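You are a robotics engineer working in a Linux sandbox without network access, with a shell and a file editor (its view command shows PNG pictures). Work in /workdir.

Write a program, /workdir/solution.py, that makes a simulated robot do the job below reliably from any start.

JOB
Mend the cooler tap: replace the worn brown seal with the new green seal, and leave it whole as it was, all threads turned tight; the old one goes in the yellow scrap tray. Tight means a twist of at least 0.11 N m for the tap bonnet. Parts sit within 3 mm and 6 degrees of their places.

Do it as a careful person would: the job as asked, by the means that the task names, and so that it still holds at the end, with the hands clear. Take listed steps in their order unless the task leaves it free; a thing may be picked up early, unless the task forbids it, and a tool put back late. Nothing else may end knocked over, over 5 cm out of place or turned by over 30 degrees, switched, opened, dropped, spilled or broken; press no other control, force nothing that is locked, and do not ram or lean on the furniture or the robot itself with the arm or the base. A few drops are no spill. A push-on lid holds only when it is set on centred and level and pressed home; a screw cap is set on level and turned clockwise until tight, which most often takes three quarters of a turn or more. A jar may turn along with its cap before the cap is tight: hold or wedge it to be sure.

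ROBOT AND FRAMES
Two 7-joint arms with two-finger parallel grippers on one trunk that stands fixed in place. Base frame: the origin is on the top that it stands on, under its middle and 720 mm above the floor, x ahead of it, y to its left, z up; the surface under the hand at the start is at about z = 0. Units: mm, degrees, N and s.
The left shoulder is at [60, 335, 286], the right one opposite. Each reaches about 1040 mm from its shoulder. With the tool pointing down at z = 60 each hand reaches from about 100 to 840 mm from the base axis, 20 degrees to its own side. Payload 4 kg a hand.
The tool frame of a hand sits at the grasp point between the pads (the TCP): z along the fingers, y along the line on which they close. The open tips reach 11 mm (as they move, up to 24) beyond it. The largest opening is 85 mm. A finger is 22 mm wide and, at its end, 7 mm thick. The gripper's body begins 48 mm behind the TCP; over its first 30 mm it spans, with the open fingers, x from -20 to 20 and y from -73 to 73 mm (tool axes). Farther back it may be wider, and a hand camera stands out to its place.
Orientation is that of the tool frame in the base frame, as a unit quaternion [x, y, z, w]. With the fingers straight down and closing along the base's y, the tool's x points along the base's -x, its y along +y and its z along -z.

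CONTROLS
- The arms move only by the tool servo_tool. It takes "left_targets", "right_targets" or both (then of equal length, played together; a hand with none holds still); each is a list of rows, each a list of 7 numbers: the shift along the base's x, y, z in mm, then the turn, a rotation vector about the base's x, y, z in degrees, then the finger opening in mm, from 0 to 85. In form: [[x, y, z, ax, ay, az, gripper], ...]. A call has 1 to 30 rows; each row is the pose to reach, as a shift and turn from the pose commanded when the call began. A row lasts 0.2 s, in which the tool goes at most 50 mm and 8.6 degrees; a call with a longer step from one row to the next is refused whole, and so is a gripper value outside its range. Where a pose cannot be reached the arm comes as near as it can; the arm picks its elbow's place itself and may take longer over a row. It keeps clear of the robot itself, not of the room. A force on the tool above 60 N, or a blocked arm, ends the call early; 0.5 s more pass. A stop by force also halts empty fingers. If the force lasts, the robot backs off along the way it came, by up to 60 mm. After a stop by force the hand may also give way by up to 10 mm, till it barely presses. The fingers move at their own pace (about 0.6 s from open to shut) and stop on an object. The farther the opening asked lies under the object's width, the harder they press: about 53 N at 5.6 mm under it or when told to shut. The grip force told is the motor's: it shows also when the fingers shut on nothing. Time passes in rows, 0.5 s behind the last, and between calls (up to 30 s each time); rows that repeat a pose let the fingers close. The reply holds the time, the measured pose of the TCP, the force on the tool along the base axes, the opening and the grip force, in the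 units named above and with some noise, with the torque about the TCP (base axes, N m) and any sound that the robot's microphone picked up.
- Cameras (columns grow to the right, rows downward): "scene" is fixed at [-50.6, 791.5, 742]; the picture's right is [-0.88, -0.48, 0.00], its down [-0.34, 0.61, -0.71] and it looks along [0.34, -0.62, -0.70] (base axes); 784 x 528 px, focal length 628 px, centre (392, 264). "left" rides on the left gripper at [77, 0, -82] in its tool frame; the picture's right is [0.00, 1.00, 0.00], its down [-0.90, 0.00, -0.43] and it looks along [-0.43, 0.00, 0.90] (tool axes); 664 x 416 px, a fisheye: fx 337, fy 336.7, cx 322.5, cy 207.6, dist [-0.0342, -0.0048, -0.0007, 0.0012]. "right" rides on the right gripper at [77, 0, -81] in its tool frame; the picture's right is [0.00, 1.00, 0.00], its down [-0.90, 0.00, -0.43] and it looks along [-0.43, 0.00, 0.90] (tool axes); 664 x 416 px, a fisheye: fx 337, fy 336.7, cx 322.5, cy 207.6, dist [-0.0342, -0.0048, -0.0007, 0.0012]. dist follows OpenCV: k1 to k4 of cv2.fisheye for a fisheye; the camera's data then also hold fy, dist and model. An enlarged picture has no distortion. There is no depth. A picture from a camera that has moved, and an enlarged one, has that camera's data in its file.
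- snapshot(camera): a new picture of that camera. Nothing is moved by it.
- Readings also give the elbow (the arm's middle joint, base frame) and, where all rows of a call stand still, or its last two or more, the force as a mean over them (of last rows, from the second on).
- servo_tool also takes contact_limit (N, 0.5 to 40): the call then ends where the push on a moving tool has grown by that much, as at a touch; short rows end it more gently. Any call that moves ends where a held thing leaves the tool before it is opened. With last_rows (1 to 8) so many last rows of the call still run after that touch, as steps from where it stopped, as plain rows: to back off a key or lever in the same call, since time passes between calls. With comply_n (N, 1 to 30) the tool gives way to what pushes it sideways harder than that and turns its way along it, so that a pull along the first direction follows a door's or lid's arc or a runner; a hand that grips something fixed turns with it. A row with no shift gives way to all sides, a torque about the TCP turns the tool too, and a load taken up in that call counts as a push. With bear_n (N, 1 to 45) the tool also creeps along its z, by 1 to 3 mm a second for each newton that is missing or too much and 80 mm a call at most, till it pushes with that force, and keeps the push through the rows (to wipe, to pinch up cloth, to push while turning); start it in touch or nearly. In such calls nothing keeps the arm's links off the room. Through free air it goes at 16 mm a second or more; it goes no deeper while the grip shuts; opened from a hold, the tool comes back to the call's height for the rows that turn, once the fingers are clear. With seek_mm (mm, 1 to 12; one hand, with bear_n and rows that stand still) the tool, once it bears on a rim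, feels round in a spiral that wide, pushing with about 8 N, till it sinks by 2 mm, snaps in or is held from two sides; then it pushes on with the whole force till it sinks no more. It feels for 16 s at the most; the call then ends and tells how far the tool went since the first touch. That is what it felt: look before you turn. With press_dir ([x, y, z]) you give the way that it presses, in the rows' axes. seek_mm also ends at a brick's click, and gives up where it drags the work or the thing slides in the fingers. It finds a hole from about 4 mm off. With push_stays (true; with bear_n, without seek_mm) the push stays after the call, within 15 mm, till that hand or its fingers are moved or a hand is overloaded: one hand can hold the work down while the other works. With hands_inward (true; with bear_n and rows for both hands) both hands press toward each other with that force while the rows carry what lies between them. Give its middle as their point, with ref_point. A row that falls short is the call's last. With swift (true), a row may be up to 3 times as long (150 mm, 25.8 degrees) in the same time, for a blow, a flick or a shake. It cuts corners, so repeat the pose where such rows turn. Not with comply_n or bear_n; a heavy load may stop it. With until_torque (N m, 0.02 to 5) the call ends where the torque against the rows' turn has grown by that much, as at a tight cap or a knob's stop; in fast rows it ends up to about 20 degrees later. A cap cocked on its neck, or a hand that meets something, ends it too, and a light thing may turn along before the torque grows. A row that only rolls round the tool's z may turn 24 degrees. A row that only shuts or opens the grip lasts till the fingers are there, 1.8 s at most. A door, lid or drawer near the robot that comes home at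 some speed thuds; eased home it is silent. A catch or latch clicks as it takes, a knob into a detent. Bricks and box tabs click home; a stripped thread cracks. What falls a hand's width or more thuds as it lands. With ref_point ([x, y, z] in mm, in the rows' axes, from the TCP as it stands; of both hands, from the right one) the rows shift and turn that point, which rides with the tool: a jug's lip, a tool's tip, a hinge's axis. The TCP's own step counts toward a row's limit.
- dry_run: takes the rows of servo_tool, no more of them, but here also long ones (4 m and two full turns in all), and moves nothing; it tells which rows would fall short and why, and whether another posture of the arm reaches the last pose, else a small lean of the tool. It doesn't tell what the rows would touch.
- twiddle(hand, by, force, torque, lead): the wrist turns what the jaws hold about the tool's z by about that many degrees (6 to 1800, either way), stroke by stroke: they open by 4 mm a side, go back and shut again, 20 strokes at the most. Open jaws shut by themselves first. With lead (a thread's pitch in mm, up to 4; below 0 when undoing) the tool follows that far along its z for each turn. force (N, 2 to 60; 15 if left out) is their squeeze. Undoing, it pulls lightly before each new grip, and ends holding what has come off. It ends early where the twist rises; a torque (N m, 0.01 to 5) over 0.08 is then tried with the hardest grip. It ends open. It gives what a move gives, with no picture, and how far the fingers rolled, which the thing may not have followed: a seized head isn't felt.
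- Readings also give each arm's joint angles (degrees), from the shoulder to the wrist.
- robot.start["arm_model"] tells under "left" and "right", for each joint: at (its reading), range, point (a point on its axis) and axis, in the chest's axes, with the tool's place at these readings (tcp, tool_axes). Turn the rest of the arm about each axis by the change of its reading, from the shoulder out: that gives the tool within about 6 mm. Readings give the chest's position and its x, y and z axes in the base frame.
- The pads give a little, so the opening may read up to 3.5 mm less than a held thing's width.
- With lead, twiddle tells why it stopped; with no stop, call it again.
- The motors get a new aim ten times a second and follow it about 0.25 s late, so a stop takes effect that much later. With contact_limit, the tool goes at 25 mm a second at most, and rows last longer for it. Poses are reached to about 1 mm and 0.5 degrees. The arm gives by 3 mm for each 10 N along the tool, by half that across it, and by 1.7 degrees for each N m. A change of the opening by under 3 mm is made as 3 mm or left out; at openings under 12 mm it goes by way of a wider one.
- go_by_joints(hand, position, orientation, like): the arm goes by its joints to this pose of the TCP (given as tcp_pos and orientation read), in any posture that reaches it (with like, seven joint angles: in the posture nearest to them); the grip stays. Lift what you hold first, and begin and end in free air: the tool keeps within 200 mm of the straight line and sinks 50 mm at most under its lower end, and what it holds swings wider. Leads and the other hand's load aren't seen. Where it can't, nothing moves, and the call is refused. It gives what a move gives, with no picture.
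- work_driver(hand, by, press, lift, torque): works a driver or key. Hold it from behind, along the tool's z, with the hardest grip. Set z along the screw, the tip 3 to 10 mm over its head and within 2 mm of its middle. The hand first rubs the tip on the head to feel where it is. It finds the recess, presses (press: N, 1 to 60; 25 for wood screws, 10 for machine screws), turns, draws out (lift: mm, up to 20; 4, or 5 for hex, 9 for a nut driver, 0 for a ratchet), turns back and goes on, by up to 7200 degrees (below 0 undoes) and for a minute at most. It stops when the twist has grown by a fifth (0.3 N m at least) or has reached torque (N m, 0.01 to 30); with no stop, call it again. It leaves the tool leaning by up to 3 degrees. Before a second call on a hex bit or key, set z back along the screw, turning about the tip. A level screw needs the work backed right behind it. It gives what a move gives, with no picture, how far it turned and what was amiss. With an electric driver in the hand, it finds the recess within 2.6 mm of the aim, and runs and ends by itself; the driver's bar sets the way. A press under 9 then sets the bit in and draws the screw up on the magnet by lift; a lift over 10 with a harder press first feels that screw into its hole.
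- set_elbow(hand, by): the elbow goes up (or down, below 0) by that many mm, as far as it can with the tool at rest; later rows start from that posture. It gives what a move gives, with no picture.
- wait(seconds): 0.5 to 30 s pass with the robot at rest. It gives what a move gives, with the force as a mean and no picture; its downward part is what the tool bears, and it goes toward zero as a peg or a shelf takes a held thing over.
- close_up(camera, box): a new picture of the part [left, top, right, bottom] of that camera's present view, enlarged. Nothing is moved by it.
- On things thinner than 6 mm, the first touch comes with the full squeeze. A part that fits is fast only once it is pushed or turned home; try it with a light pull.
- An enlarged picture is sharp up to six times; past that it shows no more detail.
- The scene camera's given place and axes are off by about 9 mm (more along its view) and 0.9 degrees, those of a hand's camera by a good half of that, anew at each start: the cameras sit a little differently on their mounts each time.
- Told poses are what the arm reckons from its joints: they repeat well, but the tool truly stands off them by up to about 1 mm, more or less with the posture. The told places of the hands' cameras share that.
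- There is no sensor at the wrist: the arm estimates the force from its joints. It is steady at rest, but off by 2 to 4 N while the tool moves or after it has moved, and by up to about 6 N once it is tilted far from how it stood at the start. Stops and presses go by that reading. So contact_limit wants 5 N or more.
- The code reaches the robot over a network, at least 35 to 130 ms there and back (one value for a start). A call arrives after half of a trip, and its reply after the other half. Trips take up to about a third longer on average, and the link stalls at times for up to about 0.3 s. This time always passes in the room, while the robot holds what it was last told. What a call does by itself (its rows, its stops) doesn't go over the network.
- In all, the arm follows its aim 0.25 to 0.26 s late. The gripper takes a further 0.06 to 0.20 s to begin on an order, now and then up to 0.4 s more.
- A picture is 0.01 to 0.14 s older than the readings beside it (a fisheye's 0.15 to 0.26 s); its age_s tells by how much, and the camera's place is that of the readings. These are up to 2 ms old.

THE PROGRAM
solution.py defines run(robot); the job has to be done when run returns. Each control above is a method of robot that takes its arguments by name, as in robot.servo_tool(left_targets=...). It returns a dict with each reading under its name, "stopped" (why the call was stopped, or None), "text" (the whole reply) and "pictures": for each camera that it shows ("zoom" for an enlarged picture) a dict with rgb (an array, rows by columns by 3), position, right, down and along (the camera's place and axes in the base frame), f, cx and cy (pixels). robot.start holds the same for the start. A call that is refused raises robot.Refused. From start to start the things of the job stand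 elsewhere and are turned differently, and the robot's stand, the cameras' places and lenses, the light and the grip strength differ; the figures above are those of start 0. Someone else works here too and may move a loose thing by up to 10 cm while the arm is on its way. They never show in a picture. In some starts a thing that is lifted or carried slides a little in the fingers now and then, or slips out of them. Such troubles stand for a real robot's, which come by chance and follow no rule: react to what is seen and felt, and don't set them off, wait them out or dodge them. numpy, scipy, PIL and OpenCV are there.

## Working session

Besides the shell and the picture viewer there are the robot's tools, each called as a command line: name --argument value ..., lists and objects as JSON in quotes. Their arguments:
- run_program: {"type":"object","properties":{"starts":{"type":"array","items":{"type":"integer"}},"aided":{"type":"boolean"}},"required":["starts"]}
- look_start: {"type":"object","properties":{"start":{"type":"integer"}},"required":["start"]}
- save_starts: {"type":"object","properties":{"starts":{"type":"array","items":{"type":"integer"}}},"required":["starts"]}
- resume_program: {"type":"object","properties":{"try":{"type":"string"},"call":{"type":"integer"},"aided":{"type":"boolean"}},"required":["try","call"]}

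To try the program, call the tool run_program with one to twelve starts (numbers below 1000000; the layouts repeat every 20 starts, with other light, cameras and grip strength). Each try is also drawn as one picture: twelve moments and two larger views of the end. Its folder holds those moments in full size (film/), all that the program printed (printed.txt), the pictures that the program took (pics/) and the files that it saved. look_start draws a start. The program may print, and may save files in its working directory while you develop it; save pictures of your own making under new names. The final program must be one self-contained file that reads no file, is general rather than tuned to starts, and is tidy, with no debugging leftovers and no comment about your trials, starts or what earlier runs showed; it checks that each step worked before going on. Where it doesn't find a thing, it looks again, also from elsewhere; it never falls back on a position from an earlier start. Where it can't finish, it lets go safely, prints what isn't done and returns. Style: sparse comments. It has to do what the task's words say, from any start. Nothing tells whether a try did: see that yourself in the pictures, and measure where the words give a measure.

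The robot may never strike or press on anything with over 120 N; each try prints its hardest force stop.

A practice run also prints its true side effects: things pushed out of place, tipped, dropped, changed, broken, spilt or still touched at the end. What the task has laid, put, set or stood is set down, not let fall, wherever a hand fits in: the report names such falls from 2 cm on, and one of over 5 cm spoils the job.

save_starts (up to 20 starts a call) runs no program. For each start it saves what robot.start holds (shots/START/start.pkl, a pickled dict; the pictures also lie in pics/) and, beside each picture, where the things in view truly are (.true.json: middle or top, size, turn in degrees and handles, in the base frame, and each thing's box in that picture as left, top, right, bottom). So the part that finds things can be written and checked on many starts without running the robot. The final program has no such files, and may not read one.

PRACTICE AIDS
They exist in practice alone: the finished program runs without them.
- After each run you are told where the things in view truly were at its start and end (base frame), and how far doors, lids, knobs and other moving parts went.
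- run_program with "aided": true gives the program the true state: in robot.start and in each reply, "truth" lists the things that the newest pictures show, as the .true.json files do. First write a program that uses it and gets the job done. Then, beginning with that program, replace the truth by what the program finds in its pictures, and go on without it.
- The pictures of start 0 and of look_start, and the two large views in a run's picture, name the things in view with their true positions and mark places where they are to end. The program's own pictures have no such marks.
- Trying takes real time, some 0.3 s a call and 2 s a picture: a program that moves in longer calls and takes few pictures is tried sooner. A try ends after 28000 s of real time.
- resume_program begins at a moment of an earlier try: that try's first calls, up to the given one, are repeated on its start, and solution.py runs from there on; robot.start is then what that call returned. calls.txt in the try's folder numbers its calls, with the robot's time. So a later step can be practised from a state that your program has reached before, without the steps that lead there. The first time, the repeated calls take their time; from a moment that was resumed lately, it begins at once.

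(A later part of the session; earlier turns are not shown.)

```bash
cd /workdir && ls && wc -l src/*.py
```

```text
__pycache__
build.py
core.py
ed.py
ex
final_027.py
m0.png
m1.png
mont.py
pics
runs
sh.sh
shots
solution.py
src
src_014
src_017
src_018
src_026
src_029
src_030
src_031
start0
summ.py
    73 src/10_base.py
   183 src/20_shapes.py
   182 src/30_view.py
   133 src/40_fit.py
   232 src/50_arm.py
   272 src/60_room.py
   798 src/70_job.py
    94 src/dev.py
     1 src/drop.py
    37 src/exp1.py
  2005 total
```

```bash
cd /workdir && cat src/10_base.py src/20_shapes.py src/30_view.py
```

```text
"""Mend the cooler tap: strip it, swap the worn seal for the new one and build it up again."""
import contextlib
import functools
import itertools

import cv2
import numpy as np
from scipy.optimize import least_squares
from scipy.sparse.csgraph import dijkstra
from scipy.spatial.transform import Rotation

UP = np.array([0.0, 0.0, 1.0])


class Trouble(Exception):
    """A step did not work and may be tried again."""


class Dropped(Trouble):
    """The held part left the fingers."""


class OutOfReach(Trouble):
    """The arm fell short of a pose."""


class GiveUp(Exception):
    """The job cannot be finished."""


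def wrap(angle):
    return (angle + 180) % 360 - 180


def turn(vector):
    return Rotation.from_rotvec(vector, degrees=True).as_matrix()


def heading(vector):
    return np.degrees(np.arctan2(vector[..., 1], vector[..., 0]))


def direction(angle):
    return np.array([np.cos(np.radians(angle)), np.sin(np.radians(angle)), 0.0])


def length(vector):
    return np.linalg.norm(vector, axis=-1)


def unit(vector):
    return vector / (length(vector)[..., None] + 1e-9)


def angle_between(a, b):
    return np.degrees(np.arccos(np.clip((unit(a) * unit(b)).sum(-1), -1, 1)))


def at_height(point, z):
    return np.array([point[0], point[1], z], float)


def apart(a, b):
    return length(np.asarray(a)[..., :2] - np.asarray(b)[..., :2])


def cheapest(items, costs):
    """The items whose cost is finite, the cheapest first."""
    return [items[i] for i in np.argsort(costs) if np.isfinite(costs[i])]


def grid(*axes):
    return np.stack(np.meshgrid(*axes, indexing="ij"), -1).astype(float)
# ---------------------------------------------------------------- shapes

BOX_EDGES = [(np.roll([1.0, 0, 0], k), np.roll([0.0, a, b], k)) for k in range(3) for a in (-1, 1) for b in (-1, 1)]


class Shape:
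    """Drums (radius, z0, z1) on the z axis, boxes (low, high) and the rings (radius, z) that show as edges.

    Ribs are rings that show only where they face the eye; the bore is a drum cut out from above.
    """

    def __init__(self, drums=(), boxes=(), rings=None, ribs=(), rounding=0.0, bore=None):
        self.drums, self.ribs, self.rounding, self.bore = list(drums), list(ribs), rounding, bore
        self.boxes = [np.array(box, float) for box in boxes]
        self.rings = [(r, z) for r, *ends in self.drums for z in ends] if rings is None else list(rings)
        self.hull, self.core = self.corners(self.drums, 0), self.corners(self.drums[:1], 2.5)

    def corners(self, drums, inset):
        """Points on the rims of the drums and at the corners of the boxes, so far inside them."""
        points = [(r - inset) * direction(a) + z * UP for r, z0, z1 in drums for z in np.linspace(z0 + inset, z1 - inset, 3)
                  for a in range(0, 360, 30)]
        return np.array(points + [p for low, high in self.boxes for p in itertools.product(*zip(low + inset, high - inset))])

    def distance(self, points):
        radial = np.hypot(points[..., 0], points[..., 1])
        gaps = [np.stack([radial - r, np.abs(points[..., 2] - (z0 + z1) / 2) - (z1 - z0) / 2], -1)
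                for r, z0, z1 in self.drums]
        gaps += [np.abs(points - (low + high) / 2) - (high - low) / 2 for low, high in self.boxes]
        gap = np.min([length(np.maximum(g, 0)) + np.minimum(g.max(-1), 0) for g in gaps], 0)
        return gap if self.bore is None else np.maximum(gap, np.minimum(self.bore[0] - radial, points[..., 2] - self.bore[1]))

    def crosses(self, points, eye, shrink=0.25):
        """Which sight lines from the points to the eye pass through the shape."""
        ray = eye - points
        ray = np.where(np.abs(ray) < 1e-6, 1e-6, ray)
        hit = np.zeros(points.shape[:-1], bool)
        inset = shrink + 0.3 * self.rounding
        for low, high in self.boxes:
            a, b = (low + inset - points) / ray, (high - inset - points) / ray
            hit |= np.maximum(np.minimum(a, b).max(-1), 0) < np.minimum(np.maximum(a, b).min(-1), 1)
        square = (ray[..., :2] ** 2).sum(-1)
        middle = -(points[..., :2] * ray[..., :2]).sum(-1) / square
        for r, z0, z1 in self.drums:
            half = middle ** 2 - ((points[..., :2] ** 2).sum(-1) - (r - shrink) ** 2) / square
            half = np.sqrt(np.maximum(half, 0))
            a, b = (z0 + shrink - points[..., 2]) / ray[..., 2], (z1 - shrink - points[..., 2]) / ray[..., 2]
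            enter = np.maximum(np.maximum(np.minimum(a, b), middle - half), 0)
            hit |= enter < np.minimum(np.minimum(np.maximum(a, b), middle + half), 1)
        if self.bore is not None:
            r, z0, z1 = self.bore
            mouth = points + ray * (z1 - points[..., 2:]) / ray[..., 2:]
            hit &= (np.maximum(length(points[..., :2]), length(mouth[..., :2])) > r) | (points[..., 2] < z0)
        return hit

    def edges(self, eye, spacing):
        """Points and tangents of the edges that the eye can see."""
        points, tangents, lines = [], [], []
        for r, z in self.rings + self.ribs:
            angle = np.linspace(0, 2 * np.pi, max(8, int(2 * np.pi * r / spacing)), endpoint=False)
            if (r, z) in self.ribs:
                angle = angle[np.cos(angle) * eye[0] + np.sin(angle) * eye[1] > 0.6 * length(eye)]
            points.append(np.stack([r * np.cos(angle), r * np.sin(angle), np.full_like(angle, z)], -1))
            tangents.append(np.stack([-np.sin(angle), np.cos(angle), 0 * angle], -1))
        for r, z0, z1 in self.drums:
            if length(eye[:2]) > r:
                for side in (-1, 1):
                    limb = r * direction(heading(eye) + side * np.degrees(np.arccos(r / length(eye[:2]))))
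                    lines.append((limb + z0 * UP, limb + z1 * UP))
        for low, high in self.boxes:
            half = (high - low) / 2 - self.rounding
            for along, outward in BOX_EDGES:
                middle = (low + high) / 2 + outward * half
                if self.rounding:
                    facing = (outward * (eye - middle))[outward != 0]
                    if facing[0] * facing[1] > 0:
                        continue
                    normal = unit(np.cross(along, eye - middle))
                    middle = middle + self.rounding * normal * np.sign(normal @ outward)
                lines.append((middle - along * half, middle + along * half))
        for a, b in lines:
            count = max(1, int(length(b - a) / spacing))
            points.append(a + np.outer((np.arange(count) + 0.5) / count, b - a))
            tangents.append(np.tile(unit(b - a), (count, 1)))
        points, tangents = np.vstack(points), np.vstack(tangents)
        seen = ~self.crosses(points, eye)
        return points[seen], tangents[seen]


class Body:
    """A shape at a place; the margin is the room that the hand leaves round it."""

    def __init__(self, shape, p, R=np.eye(3), margin=1.2):
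        self.shape, self.p, self.R, self.margin = shape, np.array(p, float), R, margin

    def local(self, points):
        return (points - self.p) @ self.R

    def world(self, points):
        return np.asarray(points, float) @ self.R.T + self.p

    def distance(self, points):
        return self.shape.distance(self.local(points)) - self.margin

    @property
    def bottom(self):
        return self.world(self.shape.hull)[:, 2].min()

    @property
    def top(self):
        return self.world(self.shape.hull)[:, 2].max()

    @property
    def upright(self):
        return self.R[2, 2] > 0.97

    @property
    def level(self):
        return abs(self.R[2, 2]) > 0.97

    def turned(self, vector):
        """The body turned about its core."""
        pivot, R = self.world(self.shape.core.mean(0)), turn(vector)
        return Body(self.shape, pivot + R @ (self.p - pivot), R @ self.R)

    def gap(self, others):
        """How far it stands clear of the table and the other bodies."""
        points = self.world(np.vstack([self.shape.hull, self.shape.core]))
        return min([self.bottom] + [other.distance(points).min() + other.margin for other in others])

    def hides(self, points, eye, shrink=0.25):
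        return self.shape.crosses(self.local(points), self.local(eye), shrink)


SEAL = Shape(drums=[(10.5, 0, 18), (3.6, 18, 58.5), (2.2, 58.5, 61)])
SPRING = Shape(drums=[(7.5, 0, 24)], rings=[(r, z) for r in (5.25, 7.5) for z in (0, 24)],
               ribs=[(7.3, z) for z in np.arange(1.5, 24, 1.5)])
BONNET = Shape(drums=[(19.5, 0, 29.4), (18.5, 29.4, 34)], rings=[(15.5, 0), (19.4, 0), (19.4, 31), (18.6, 34), (4.2, 34.3)])
PADDLE = Shape(drums=[(10, 0.2, 19.1)], rounding=1.8,
               boxes=[[(4, -7.8, 4), (21.6, 7.8, 17.5)], [(20.7, -14.6, 0), (51.5, 14.6, 11)]])
TRAY = Shape(boxes=[[(-60, -45, 0), (60, 45, 4)], [(-60, -45, 0), (-56, 45, 25)], [(56, -45, 0), (60, 45, 25)],
                    [(-60, -45, 0), (60, -41, 25)], [(-60, 41, 0), (60, 45, 25)]])
ROUGH_TRAY = Shape(drums=[(70, 0, 25)])
STAND = Shape(drums=[(15.5, 10, 64)], bore=(11.25, 40, 64),
              boxes=[[(-70, -60, 0), (50, 60, 4)], [(-54, -30, 0), (-47, 30, 64)], [(-50, -8, 26), (0, 8, 43)]])
HEAD = Shape(drums=[(19.5, 52.3, 79.3), (18.8, 79.3, 86.3), (10, 87.2, 106.1)], rounding=1.8,
             rings=[(19.4, 53.1), (18.6, 85.3), (10, 87.2), (10, 106.1)], boxes=[box + 87 * UP for box in PADDLE.boxes])
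TAP = Shape(drums=HEAD.drums, rings=HEAD.rings, rounding=1.8, boxes=HEAD.boxes + STAND.boxes[:1])
RIM = Shape(drums=[(15.5, 56, 64)], rings=[(11.25, 64), (15.5, 64)])
SHEET = Shape(boxes=[[(-30, -210, 0), (0, 210, 297)]])
SHEET_PROP = Shape(boxes=[[(-195, -210, 0), (-130, 210, 265)], [(-130, -210, 0), (-70, 210, 135)]])
SHEET_LEAN = 26.5
WALL = Shape(boxes=[[(-600, -2000, 0), (0, 2000, 2000)]])
BINS = Shape(boxes=[[(-600, 440, 0), (120, 800, 90)], [(-600, -800, 0), (120, -440, 90)]])
COLUMN = Shape(drums=[(52, 0, 250), (72, 210, 350)])
UPRIGHT_ARM = Shape(drums=[(85, 250, 800)])
MAST = Shape(drums=[(50, 0, 110)], boxes=[[(-130, -35, 60), (55, 35, 150)], [(-200, -45, 150), (25, 45, 900)]])


def finger_tip(width):
    """How far the pads reach beyond the tool point at this opening."""
    return np.interp(width, [0, 20, 40, 60, 85], [23.5, 23.5, 22, 18.5, 11])


def hand_shape(width):
    """What the hand hides from its own camera."""
    tip, half = finger_tip(width), width / 2
    boxes = [[(-20, -73, -78), (20, 73, -45)]]
    for side in (-1, 1):
        for x, near, far, end in ((11, 0, 7.5, tip), (10, 5, 15, tip - 4), (15, 5, 24, tip - 22), (20, -4, 36, tip - 38)):
            boxes.append(np.sort([(-x, side * (half + near), -50), (x, side * (half + far), end)], 0))
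    return Shape(boxes=boxes)


def hand_balls(width):
    """Balls (x, y, z, radius) in the tool's axes that cover the hand, its camera and the wrist."""
    tip, half = finger_tip(width), width / 2
    balls = [(0, 0, -z, 46) for z in range(95, 320, 40)] + [(80, 0, -93, 32), (50, 0, -110, 25)]
    for side in (-1, 1):
        balls += [(45, side * 20, -165, 32), (0, side * (48 + width / 9), -68, 19), (0, side * (half + 17), tip - 50, 15)]
        for x in (-1, 1):
            balls += [(7.5 * x, side * (half + 3.5), tip - 3.5, 3.5), (5 * x, side * (half + 7), tip - 14, 6.5),
                      (3 * x, side * (half + 9), tip - 30, 10), (10 * x, side * (half + 6), tip - 50, 10)]
    return np.array(balls, float)
# ---------------------------------------------------------------- pictures

HUES = {"blue": (200, 245, 0.4, 1), "green": (105, 170, 0.35, 1), "yellow": (34, 60, 0.65, 1), "brown": (18, 38, 0.33, 0.64)}


class View:
    """One picture with its camera; the mount is a correction (shift, turn) of the told place."""

    def __init__(self, picture, mount=np.zeros(6), grey=None, hand=None):
        self.rgb = picture["rgb"].astype(np.float32) + 3
        self.told_p = np.array(picture["position"], float)
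        axes = np.array([picture["right"], picture["down"], picture["along"]], float)
        self.told_R = Rotation.from_matrix(axes.T).as_matrix()
        self.focal = np.array([picture["f"], picture.get("fy", picture["f"])], float)
        self.centre = np.array([picture["cx"], picture["cy"]], float) - 0.5
        self.dist = picture["dist"] if picture.get("model") == "fisheye" else None
        self.size = np.array(self.rgb.shape[1::-1])
        self.hand = hand
        self.fields, self.masks = {}, {}
        self.mount(mount)
        self.grey = self.table_colour() if grey is None else grey

    def mount(self, mount):
        self.p = self.told_p + self.told_R @ mount[:3]
        self.R = self.told_R @ turn(mount[3:])

    def stretch(self, angle):
        return 1 + angle ** 2 * np.polyval(self.dist[::-1], angle ** 2)

    def project(self, points):
        v = (points - self.p) @ self.R
        if self.dist is None:
            return v[..., :2] / np.maximum(v[..., 2:], 1e-3) * self.focal + self.centre
        radial = np.hypot(v[..., 0], v[..., 1]) + 1e-9
        angle = np.minimum(np.arctan2(radial, v[..., 2]), 1.5)
        return v[..., :2] * (angle * self.stretch(angle) / radial)[..., None] * self.focal + self.centre

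    def hit(self, pixels, z=0.0):
        """Where the pixels' rays meet the level z."""
        m = (pixels - self.centre) / self.focal
        if self.dist is not None:
            angle = radial = length(m) + 1e-9
            for _ in range(6):
                angle = radial / self.stretch(angle)
            m = m * (np.tan(angle) / radial)[..., None]
        ray = np.concatenate([m, np.ones_like(m[..., :1])], -1) @ self.R.T
        return self.p + ray * ((z - self.p[2]) / np.minimum(ray[..., 2], -1e-3))[..., None]

    def shows(self, points, others=()):
        """Which points are in the picture and hidden neither by the hand nor by the other bodies."""
        pixels = self.project(points)
        seen = ((pixels > 1) & (pixels < self.size - 2)).all(-1)
        for other in others:
            seen &= ~other.hides(points, self.p)
        return seen if self.hand is None else seen & ~self.hand.hides(points, self.p, -1.0)

    def sample(self, image, points):
        """The image's values at points laid out in rows and columns; 0 outside it."""
        pixels = np.clip(self.project(points), -9, 9999).astype(np.float32)
        return cv2.remap(image.astype(np.float32, copy=False), pixels, None, cv2.INTER_LINEAR)

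    def table_colour(self):
        """The common grey on the level of the table that is darker than the wall and the arms."""
        points = grid(np.arange(0, 700, 6), np.arange(-600, 600, 6), [0])[:, :, 0]
        colours = self.sample(cv2.blur(self.rgb, (3, 3)), points)[self.shows(points)]
        colours = colours[(colours.min(1) > 0.6 * colours.max(1)) & (colours.min(1) > 20)]
        if len(colours) < 50:
            return np.full(3, 100, np.float32)
        level = np.log(colours.mean(1))
        steps = np.arange(4.1, 5.2, 0.05)
        peak = steps[np.argmax([(np.abs(level - step) < 0.15).sum() * np.exp(-1.3 * step) for step in steps])]
        return np.median(colours[np.argsort(np.abs(level - peak))[:len(level) // 5]], 0)

    def hsv(self):
        return cv2.split(cv2.cvtColor(cv2.GaussianBlur(self.rgb, (0, 0), 0.8) / self.grey, cv2.COLOR_RGB2HSV))

    def mask(self, colour):
        if colour not in self.masks:
            self.masks[colour] = self.pixels_of(colour).astype(np.float32)
        return self.masks[colour]

    def pixels_of(self, colour):
        hue, saturation, value = self.hsv
        if colour == "white":
            return (saturation < 0.3) & (value > 1.45)
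        if colour == "cream":
            return (saturation < 0.3) & (value > 1.25)
        if colour == "steel":
            scale = self.focal[0] * max(-self.R[2, 2], 0.3) / self.p[2]
            fine, coarse = (cv2.GaussianBlur(np.log(self.rgb.mean(2) + 8), (0, 0), k * max(scale, 1.7)) for k in (0.25, 0.8))
            striped = (np.abs(fine - coarse) > 0.03).astype(np.float32)
            return (cv2.GaussianBlur(striped, (0, 0), 2.5 * scale) > 0.5) & (cv2.GaussianBlur(saturation, (0, 0), scale) < 0.2)
        if colour == "table":
            level = cv2.GaussianBlur(np.log(value), (0, 0), 0.8)
            slope = np.hypot(*np.gradient(level))
            return (saturation < 0.12) & (value > 0.55) & (value < 1.5) & (slope < 0.03)
        low, high, least, most = HUES[colour]
        return (hue > low) & (hue < high) & (saturation > least) & (saturation <= most) & (value > 0.3)

    def blobs(self, colour, z, smallest, largest):
        """Middles of the patches of a colour whose area on the level z suits."""
        mask = cv2.morphologyEx(self.mask(colour).astype(np.uint8), cv2.MORPH_CLOSE, np.ones((3, 3)))
        found = []
        for contour in cv2.findContours(mask, cv2.RETR_LIST, cv2.CHAIN_APPROX_NONE)[0]:
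            moments = cv2.moments(self.hit(contour[:, 0].astype(float), z)[:, :2].astype(np.float32))
            if len(contour) > 8 and smallest < moments["m00"] < largest:
                found.append(np.array([moments["m10"] / moments["m00"], moments["m01"] / moments["m00"], z]))
        return found

    def table_round(self, point, inner, outer):
        """The share of a ring round the point that shows bare table."""
        ring = np.array([[at_height(point, 0) + r * direction(a) for a in range(0, 360, 10)]
                         for r in np.linspace(inner, outer, 4)])
        seen = self.shows(ring)
        return self.sample(self.mask("table"), ring)[seen].sum() / max(seen.sum(), 40)

    def edge_field(self, pixels):
        """Edge strength and doubled edge direction at a scale of so many pixels."""
        sigma = 2 ** (round(2 * np.log2(max(0.45 * pixels, 0.7))) / 2)
        if sigma not in self.fields:
            image = cv2.GaussianBlur(np.log(self.rgb + 8), (0, 0), sigma) * (2.5 * sigma)
            image = image - 0.6 * image.mean(2, keepdims=True)
            dx, dy = cv2.Sobel(image, -1, 1, 0) / 8, cv2.Sobel(image, -1, 0, 1) / 8
            xx, yy, xy = (dx * dx).sum(2), (dy * dy).sum(2), (dx * dy).sum(2)
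            strength = np.sqrt(xx + yy) + 1e-6
            field = np.dstack([xx - yy, 2 * xy]) / (strength * (strength + 0.08))[..., None]
            self.fields[sigma] = cv2.GaussianBlur(field, (0, 0), 0.8 * sigma)
        return self.fields[sigma]


def spot_colour(views, colour, z, areas, ring):
    """Places of coloured things that stand on the bare table, the likeliest first."""
    found = [(view.table_round(point, *ring), point) for view in views for point in view.blobs(colour, z, *areas)]
    places = []
    for share, point in sorted(found, key=lambda item: -item[0]):
        if share > 0.25 and length(point) < 1200 and all(apart(point, other) > 45 for other in places):
            places.append(point)
    return places


def find_leaflet(views, tap):
    """The leaflet that stands behind the tap, from its printed face and its edges against the table."""
    slope = np.array([-np.sin(np.radians(SHEET_LEAN)), 0, np.cos(np.radians(SHEET_LEAN))])
    side = np.array([0, 1.0, 0])
    along, rise = np.linspace(-200, 200, 14), np.linspace(10, 230, 7)
    face = np.array([y * side + h * slope for y in along[::2] for h in rise[1::2]])
    inside = np.array([y * side + 5 * slope for y in along] + [s * 205 * side + h * slope for s in (-1, 1) for h in rise])
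    outward = np.array([[1.0, 0, 0]] * len(along) + [s * side for s in (-1, 1) for _ in rise])
    images = []
    for view in views:
        white = view.mask("white").astype(np.uint8)
        paper = cv2.morphologyEx(white, cv2.MORPH_CLOSE, np.ones((11, 11)))
        ink = np.minimum(cv2.blur((paper - white).astype(np.float32), (41, 41)) * 15, 1)
        images.append((view, paper.astype(np.float32), ink, view.mask("table")))

    def score(places, gap):
        R = turn(places[:, 2:] * UP)
        feet = places * [1, 1, 0]

        def put(points):
            return np.einsum("nij,kj->nki", R, points) + feet[:, None]

        total = 0
        for view, paper, ink, table in images:
            edge = view.sample(paper, put(inside - outward * gap / 2)) * view.sample(table, put(inside + outward * (gap + 12)))
            total = total + edge.mean(1) * (0.2 + view.sample(ink, put(face)).mean(1))
        return total

    facings = heading(tap.R[:, 0]) + np.arange(-56, 57, 4)
    offsets = grid(np.arange(60, 400, 12), np.arange(-300, 301, 20), facings).reshape(-1, 3)
    feet = tap.p - np.einsum("nij,nj->ni", turn(offsets[:, 2:] * UP), offsets * [1, 1, 0])
    places = np.c_[feet[:, :2], offsets[:, 2]]
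    best = places[np.argmax(np.concatenate([score(part, 14) for part in np.array_split(places, 4)]))]
    for step in (6, 2):
        places = best + grid(*[np.arange(-4, 5)] * 3).reshape(-1, 3) * [step, step, step / 4]
        scores = score(places, step)
        best = places[scores >= 0.98 * scores.max()].mean(0)
    if scores.max() < 0.15:
        return []
    foot, R = at_height(best, 0), turn(best[2] * UP)
    return [Body(SHEET, foot, R @ turn([0, -SHEET_LEAN, 0]), 16.0), Body(SHEET_PROP, foot, R, 16.0)]
```

```bash
cd /workdir && cat src/40_fit.py src/50_arm.py
```

```text
# ---------------------------------------------------------------- measuring

LEVEL, FREE = np.eye(3)[:2], np.eye(3)
SURE, OVERLAP, GRAIN = 0.3, 5.0, 0.8


def colour_share(views, points, shifts, colour, others):
    """How much of the points shows the colour, for each of the shifts."""
    total, count = np.zeros(len(shifts)), 1e-6
    for view in views:
        seen = points[view.shows(points, others)]
        if len(seen) and len(shifts):
            total += view.sample(view.mask(colour), seen + shifts[:, None]).sum(1)
            count += len(seen)
    return total / count


def edge_share(views, body, shifts, step, others):
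    """How well the pictures' edges follow the body's, for each of the shifts."""
    total, count = np.zeros(len(shifts)), 0.0
    for view in views:
        points, tangents = body.shape.edges(body.local(view.p), max(1.0, 1.2 * step))
        points, tangents = body.world(points), tangents @ body.R.T
        seen = view.shows(points, others)
        count += max(seen.sum(), 0.6 * len(seen))
        if seen.any():
            points, tangents = points[seen], tangents[seen]
            run = unit(view.project(points + 0.1 * tangents) - view.project(points))
            normal = np.stack([run[:, 1] ** 2 - run[:, 0] ** 2, -2 * run[:, 0] * run[:, 1]], -1)
            field = view.edge_field(np.clip(step, 0.5, GRAIN if body.shape.ribs else np.inf) * view.focal[0] / length(body.p - view.p))
            total += (view.sample(field, points + shifts[:, None]) * normal).sum((1, 2))
    return total / count


def fit(views, guesses, reach, slides=LEVEL, spins=(), others=(), colour=None):
    """The pose near one of the guesses whose outline, and colour if given, suit the pictures best, and how well."""
    def best_shift(body, step, cells):
        shifts = grid(*[np.arange(-cells, cells + 1) * step] * len(slides)).reshape(-1, len(slides)) @ np.array(slides)
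        shifts, weights = shifts[body.bottom + shifts[:, 2] > -OVERLAP], 1.0
        if colour is not None:
            core = body.world(body.shape.core)
            shifts = shifts[colour_share(views, core[::5], shifts, colour, ()) > 0.15]
            weights = np.minimum(colour_share(views, core, shifts, colour, others) / 0.5, 1)
        if not len(shifts):
            return 0.0, body
        scores = weights * edge_share(views, body, shifts, step, others)
        return scores.max(), Body(body.shape, body.p + shifts[np.argmax(scores)], body.R)

    def refine(body):
        for step in (0.67 * wide, 1.0, 0.5, 0.25, 0.12):
            score, body = best_shift(body, step, 2)
            for axis in spins:
                turned = [body.turned(axis * k * step * 1.6) for k in (-2, -1, 0, 1, 2)]
                score, body = max((best_shift(one, step, 2) for one in turned), key=lambda item: item[0])
        return score, body

    wide = max(1.5, reach / 10)
    coarse = sorted((best_shift(guess, wide, int(np.ceil(reach / wide))) for guess in guesses), key=lambda item: -item[0])
    free = len(slides) == 3
    starts = itertools.islice((body for _, body in coarse if not free or body.gap(others) > -OVERLAP), 6 if free else 4)
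    score, body = max(map(refine, starts), key=lambda item: item[0], default=(0.0, guesses[0]))
    return body, score


def fit_tap(view, shape, blob, spacing):
    """The tap whose paddle shows at the blob, and how well it fits."""
    guesses = [Body(shape, at_height(blob - 22 * direction(a), 0), turn(a * UP)) for a in range(0, 360, spacing)]
    return fit([view], guesses, 14, spins=[UP])


def spot_tap(views):
    """What looks most like the tap on bare table, or None."""
    best, likeliest = 0.015, None
    for view in views:
        for blob in view.blobs("blue", 97, 400, 4000):
            share = view.table_round(blob, 110, 150)
            if share > 0.2 and length(blob) < 1100:
                tap, score = fit_tap(view, TAP, blob, 10)
                if share * score ** 2 > best:
                    best, likeliest = share * score ** 2, tap
    return likeliest


def table_texture(view, points):
    """The table's grain seen from above, and where it is the bare table's."""
    image = np.log(view.sample(view.rgb, points) + 1)
    level = image.mean(2)
    smooth = cv2.GaussianBlur(level, (0, 0), 1.2)
    grain = smooth - cv2.GaussianBlur(level, (0, 0), 4)
    usual = np.log(view.grey + 1)
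    tint = cv2.GaussianBlur(image - level[..., None], (0, 0), 2) - (usual - usual.mean())
    bare = (np.abs(smooth - usual.mean()) < 0.6) & (np.abs(grain) < 0.09) & (length(tint) < 0.12)
    return grain, cv2.erode(bare.astype(np.uint8), np.ones((45, 45)), borderValue=0) > 0


def peak_offset(before, at, after):
    return 0.5 * (before - after) / min(before - 2 * at + after, -1e-6)


def calibrate(views, centre):
    """The camera mount that makes the table's grain agree between views; None if it does not."""
    points = grid(np.arange(-200, 200), np.arange(-200, 200), [0])[:, :, 0] + at_height(centre, 0)
    mount, half = np.zeros(6), 18
    for reach in (24, 4):
        for view in views:
            view.mount(mount)
        textures = [table_texture(view, points) for view in views]
        pairs, wide = [], half + reach
        for (first, (grain, bare)), (second, (other, other_bare)) in itertools.combinations(zip(views, textures), 2):
            here, there = [], []
            for i, j in itertools.product(range(wide, 400 - wide, 20), repeat=2):
                if bare[i, j] and other_bare[i, j]:
                    fits = cv2.matchTemplate(other[i - wide:i + wide + 1, j - wide:j + wide + 1],
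                                             grain[i - half:i + half + 1, j - half:j + half + 1], cv2.TM_CCOEFF_NORMED)
                    a, b = np.unravel_index(np.argmax(fits), fits.shape)
                    if fits[a, b] > 0.6 and 0 < a < 2 * reach and 0 < b < 2 * reach:
                        here.append(points[i, j])
                        there.append(points[i, j] + [a - reach + peak_offset(*fits[a - 1:a + 2, b]),
                                                     b - reach + peak_offset(*fits[a, b - 1:b + 2]), 0])
            if here:
                seen = first.project(np.array(here)), second.project(np.array(there))
                pairs += [(first, second, *seen), (second, first, *seen[::-1])]

        def misfit(trial):
            for view in views:
                view.mount(trial)
            errors = [(second.project(first.hit(a)) - b).ravel() for first, second, a, b in pairs]
            return np.concatenate(errors + [trial * [0.1, 0.1, 0.1, 1, 1, 1]])

        result = least_squares(misfit, mount, loss="soft_l1", f_scale=0.3)
        mount = result.x
    errors = misfit(mount)
    return mount if len(errors) > 400 and np.median(np.abs(errors)) < 0.6 else None
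# ---------------------------------------------------------------- arms

UPPER_ARM, FOREARM, WRIST, SHOULDER_Z = 420.0, 314.0, 309.5, 286.0
READY_OUT, READY_Z = 420.0, 430.0
HOVER_Z, NEARBY = 150.0, 45.0
CAMERA = np.array([77.0, 0.0, -82.0])
HALF_PARKED, PARKED = (4, 50, 85), (2, 25, 45)


class Pose:
    """A tool pose: the camera is opposite the yaw, and a tilt leans the wrist toward the yaw."""

    def __init__(self, p, yaw, tilt=0.0):
        self.p, self.yaw, self.tilt = np.array(p, float), yaw, tilt
        (c, s, _), (ct, st, _) = direction(yaw), direction(tilt)
        self.R = np.array([[-ct * c, -s, -st * c], [-ct * s, c, -st * s], [st, 0, -ct]])

    def to(self, p):
        return Pose(p, self.yaw, self.tilt)

    def at(self, z):
        return self.to(at_height(self.p, z))

    def raised(self, by):
        return self.to(self.p + by * UP)

    def backed(self, by):
        return self.to(self.p - by * self.R[:, 2])

    def hover(self):
        """Where the way to this pose leaves the free air."""
        return self.backed(NEARBY).at(max(self.backed(NEARBY).p[2], HOVER_Z))

    def near(self, other, distance, angle):
        return length(self.p - other.p) < distance and abs(wrap(self.yaw - other.yaw)) + abs(self.tilt - other.tilt) < angle


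class Arm:
    def __init__(self, robot, name):
        self.robot, self.name, self.reading = robot, name, robot.start
        self.model = robot.start["arm_model"][name]
        self.chest = np.array(robot.start["chest position"], float)
        self.base = at_height(self.chest + self.model["point"][0], 0)
        self.opening = 85.0
        self.mount, self.grey = None, None
        self.home_bearing = self.bearing(self.pose.p)
        self.parked = False

    def read(self, key):
        return np.array(self.reading[f"{self.name}_{key}"], float)

    def heard(self, sound):
        return sound in str(self.reading.get("heard"))

    @property
    def R(self):
        return Rotation.from_quat(self.read("orientation")).as_matrix()

    @property
    def pose(self):
        R = self.R
        yaw = heading(R[:, 1]) - 90
        return Pose(self.read("tcp_pos"), yaw, np.degrees(np.arctan2(-R[:, 2] @ direction(yaw), -R[2, 2])))

    def bearing(self, point):
        return heading(point - self.base)

    def roll(self, pose):
        """The tool's yaw counted from the middle of the last joint's range."""
        return wrap(pose.yaw - self.bearing(pose.p) + 180)

    def rolling(self, poses):
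        """A small cost for how far the hand has to roll to each pose."""
        return np.abs(np.array([self.roll(pose) for pose in poses]) - self.roll(self.pose)) / 10

    def rolled(self, p, roll, tilt=0.0):
        return Pose(p, self.bearing(p) - 180 + roll, tilt)

    @staticmethod
    def fold(out, up):
        """Shoulder and elbow angles that put the wrist so far out from the shoulder and above it."""
        span = np.hypot(out, up)
        shoulder = np.arccos(np.clip((UPPER_ARM ** 2 + span ** 2 - FOREARM ** 2) / (2 * UPPER_ARM * span), -1, 1))
        elbow = np.arccos(np.clip((span ** 2 - UPPER_ARM ** 2 - FOREARM ** 2) / (2 * UPPER_ARM * FOREARM), -1, 1))
        return np.degrees([np.arctan2(out, up) - shoulder, elbow])

    def posture(self, p, R):
        """For tool poses with the elbow up: how awkward they are (infinite out of reach) and points on the forearm."""
        along, across = R[..., 2], R[..., 1]
        wrist = p - WRIST * along
        reach = wrist - at_height(self.base, SHOULDER_Z)
        span = length(reach)
        lean, bend = self.fold(length(reach[:, :2]), reach[:, 2])
        slope = np.radians(lean + bend)[:, None]
        forearm = np.sin(slope) * unit(reach * [1, 1, 0]) + np.cos(slope) * UP
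        flex, hinge = angle_between(forearm, along), np.cross(along, forearm)
        # The wrist flips over where the hand comes into line with the forearm, or bends back beyond it.
        crook = np.degrees(np.arctan2((hinge * unit(np.cross(reach, UP))).sum(1), (forearm * along).sum(1)))
        roll = np.maximum(angle_between(hinge, across), abs(wrap(heading(across) + 90 - self.bearing(p))))
        excess = np.maximum([(span - 660) / 4, 2 * (8 - lean), (roll - 100) / 2, flex - 100, 15 - crook], 0).sum(0)
        reached = (262 < span) & (span < 729) & (crook > 5) & (flex < 112) & (roll < 152) & (lean > -25) & (reach[:, 0] > -60)
        strain = np.where(reached, excess + roll / 20 + angle_between(along, -UP) / 2, np.inf)
        return strain, wrist[:, None] - np.array([[80.0], [160.0], [240.0]]) * forearm[:, None]

    def call(self, control, **arguments):
        self.reading = getattr(self.robot, control)(**arguments)
        return self.reading

    def play(self, rows, **options):
        """Run rows of shift and turn; True if a touch or twist that was asked for ended them."""
        targets = [[*map(float, row), float(self.opening)] for row in rows]
        reply = self.call("servo_tool", **{f"{self.name}_targets": targets}, **options)
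        stopped = reply["stopped"]
        if stopped and "left the tool" in stopped:
            raise Dropped("a part slipped out of the fingers")
        if stopped and ("asked" in stopped or "seek_mm" in options):
            return True
        if stopped:
            raise Trouble(f"the {self.name} arm was stopped: {stopped}")
        if "out of reach" in reply["text"] and np.any(rows):
            raise OutOfReach(f"the {self.name} arm fell short")
        return False

    def between(self, poses, step, swing):
        """The poses on the way through the given ones, so many mm and degrees apart at most."""
        way = []
        for a, b in zip(poses, poses[1:]):
            first, last = np.r_[a.p, self.roll(a), a.tilt], np.r_[b.p, self.roll(b), b.tilt]
            near = max(min(apart(a.p, self.base), apart(b.p, self.base), apart((a.p + b.p) / 2, self.base)), 100)
            angle = np.hypot(abs(last[3] - first[3]) + np.degrees(apart(a.p, b.p) / near), b.tilt - a.tilt)
            count = int(max(length(b.p - a.p) / step, angle / swing)) + 1
            way += [self.rolled(v[:3], v[3], v[4]) for v in np.linspace(first, last, count + 1)[1:]] + [b]
        return way

    def rows(self, poses):
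        start, R, rows, last = self.read("tcp_pos"), self.R, [], np.zeros(3)
        for pose in poses:
            vector = Rotation.from_matrix(pose.R @ R.T).as_rotvec(degrees=True)
            last = min((vector + 360 * k * unit(vector) for k in (-1, 0, 1)), key=lambda v: length(v - last))
            rows.append(np.r_[pose.p - start, last])
        return rows

    def can(self, *poses):
        way = self.between([self.pose, *poses], 250, 50)
        targets = [[*map(float, row), float(self.opening)] for row in self.rows(way[:30])]
        return not self.robot.dry_run(**{f"{self.name}_targets": targets}).get(f"{self.name} hand would fall short")

    def go(self, *poses, step=38.0, **options):
        way = self.between([self.pose, *poses], step, 7.0)
        way.append(way[-1])
        for part in np.array_split(way, (len(way) + 29) // 30):
            if self.play(self.rows(part), **options):
                return True
        return False

    def settle(self, pose):
        """Take out what the arm stands off the pose."""
        for _ in range(3):
            if apart(self.pose.p, pose.p) < 0.25:
                break
            self.go(pose)

    def nudge(self, rise, roll=0.0, step=2.0, swing=8.0, **options):
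        """Shift and roll about the upright from the pose commanded last; for moves in contact."""
        count = min(int(max(abs(rise) / step, abs(roll) / swing) - 1e-6) + 1, 30)
        return self.play([(0, 0, rise * k / count, 0, 0, roll * k / count) for k in range(1, count + 1)], **options)

    def grip(self, opening):
        self.opening = opening
        self.nudge(0)
        return float(self.read("grip_width"))

    def take_posture(self, bearing, lean, bend, flex, roll):
        """Go by the joints to a posture with the elbow up and in the plane of the arm."""
        axes = np.array(self.model["axis"], float)
        side = np.sign(axes[0, 2])
        joints = [side * bearing, lean, 0, bend, 0, flex, side * roll]
        R, p = np.array(self.model["tool_axes"], float).T, np.array(self.model["tcp"], float)
        for joint, at, point, axis in list(zip(joints, self.model["at"], self.model["point"], axes))[::-1]:
            step = turn(unit(axis) * (joint - at))
            R, p = step @ R, step @ (p - point) + point
        self.call("go_by_joints", hand=self.name, position=(p + self.chest).tolist(),
                  orientation=Rotation.from_matrix(R).as_quat().tolist(), like=[float(j) for j in joints])
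        if self.reading["stopped"]:
            raise Trouble(f"the {self.name} arm was stopped: {self.reading['stopped']}")

    def rise(self):
        """Draw the hand up and in from wherever it hangs."""
        p = self.pose.p
        shift = self.base + min(apart(p, self.base), READY_OUT) * direction(self.bearing(p)) + READY_Z * UP - p
        count = int(length(shift) / 35) + 1
        with contextlib.suppress(OutOfReach):
            self.play([np.r_[shift * k / count, 0, 0, 0] for k in range(1, count + 1)])

    def ready(self):
        lean, bend = self.fold(READY_OUT, READY_Z + WRIST - SHOULDER_Z)
        if self.parked:
            self.take_posture(self.home_bearing, *HALF_PARKED, 0)
        self.take_posture(self.home_bearing, lean, bend, 180 - lean - bend, 0)
        self.parked = False

    def park(self):
        """Stand the arm upright over its own foot."""
        for posture in (HALF_PARKED, PARKED):
            self.take_posture(self.home_bearing, *posture, 0)
        self.parked = True

    def unwind(self):
        """Take an arm whose joints have wound up back to the plain posture, high over the bench."""
        self.rise()
        self.ready()

    def straighten(self):
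        if np.abs(self.read("joint angles")[[2, 4]]).max() > 115:
            self.unwind()
        elif abs(self.read("joint angles")[2]) > 35:
            self.call("set_elbow", hand=self.name, by=100)

    def view(self, picture):
        hand = Body(hand_shape(float(self.read("grip_width"))), self.read("tcp_pos"), self.R)
        return View(picture, np.zeros(6) if self.mount is None else self.mount, self.grey, hand)

    def snapshot(self):
        return self.view(self.robot.snapshot(camera=self.name)["pictures"][self.name])

    def close_up(self, wide, point, radius):
        """An enlarged picture round a point of the present wide view."""
        middle = wide.project(point)
        half = np.clip(wide.focal[0] * radius / length(point - wide.p), 30, 200)
        middle = np.clip(middle, half, wide.size - half)
        box = [int(v) for v in (*(middle - half), *(middle + half))]
        return self.view(self.robot.close_up(camera=self.name, box=box)["pictures"]["zoom"])
```

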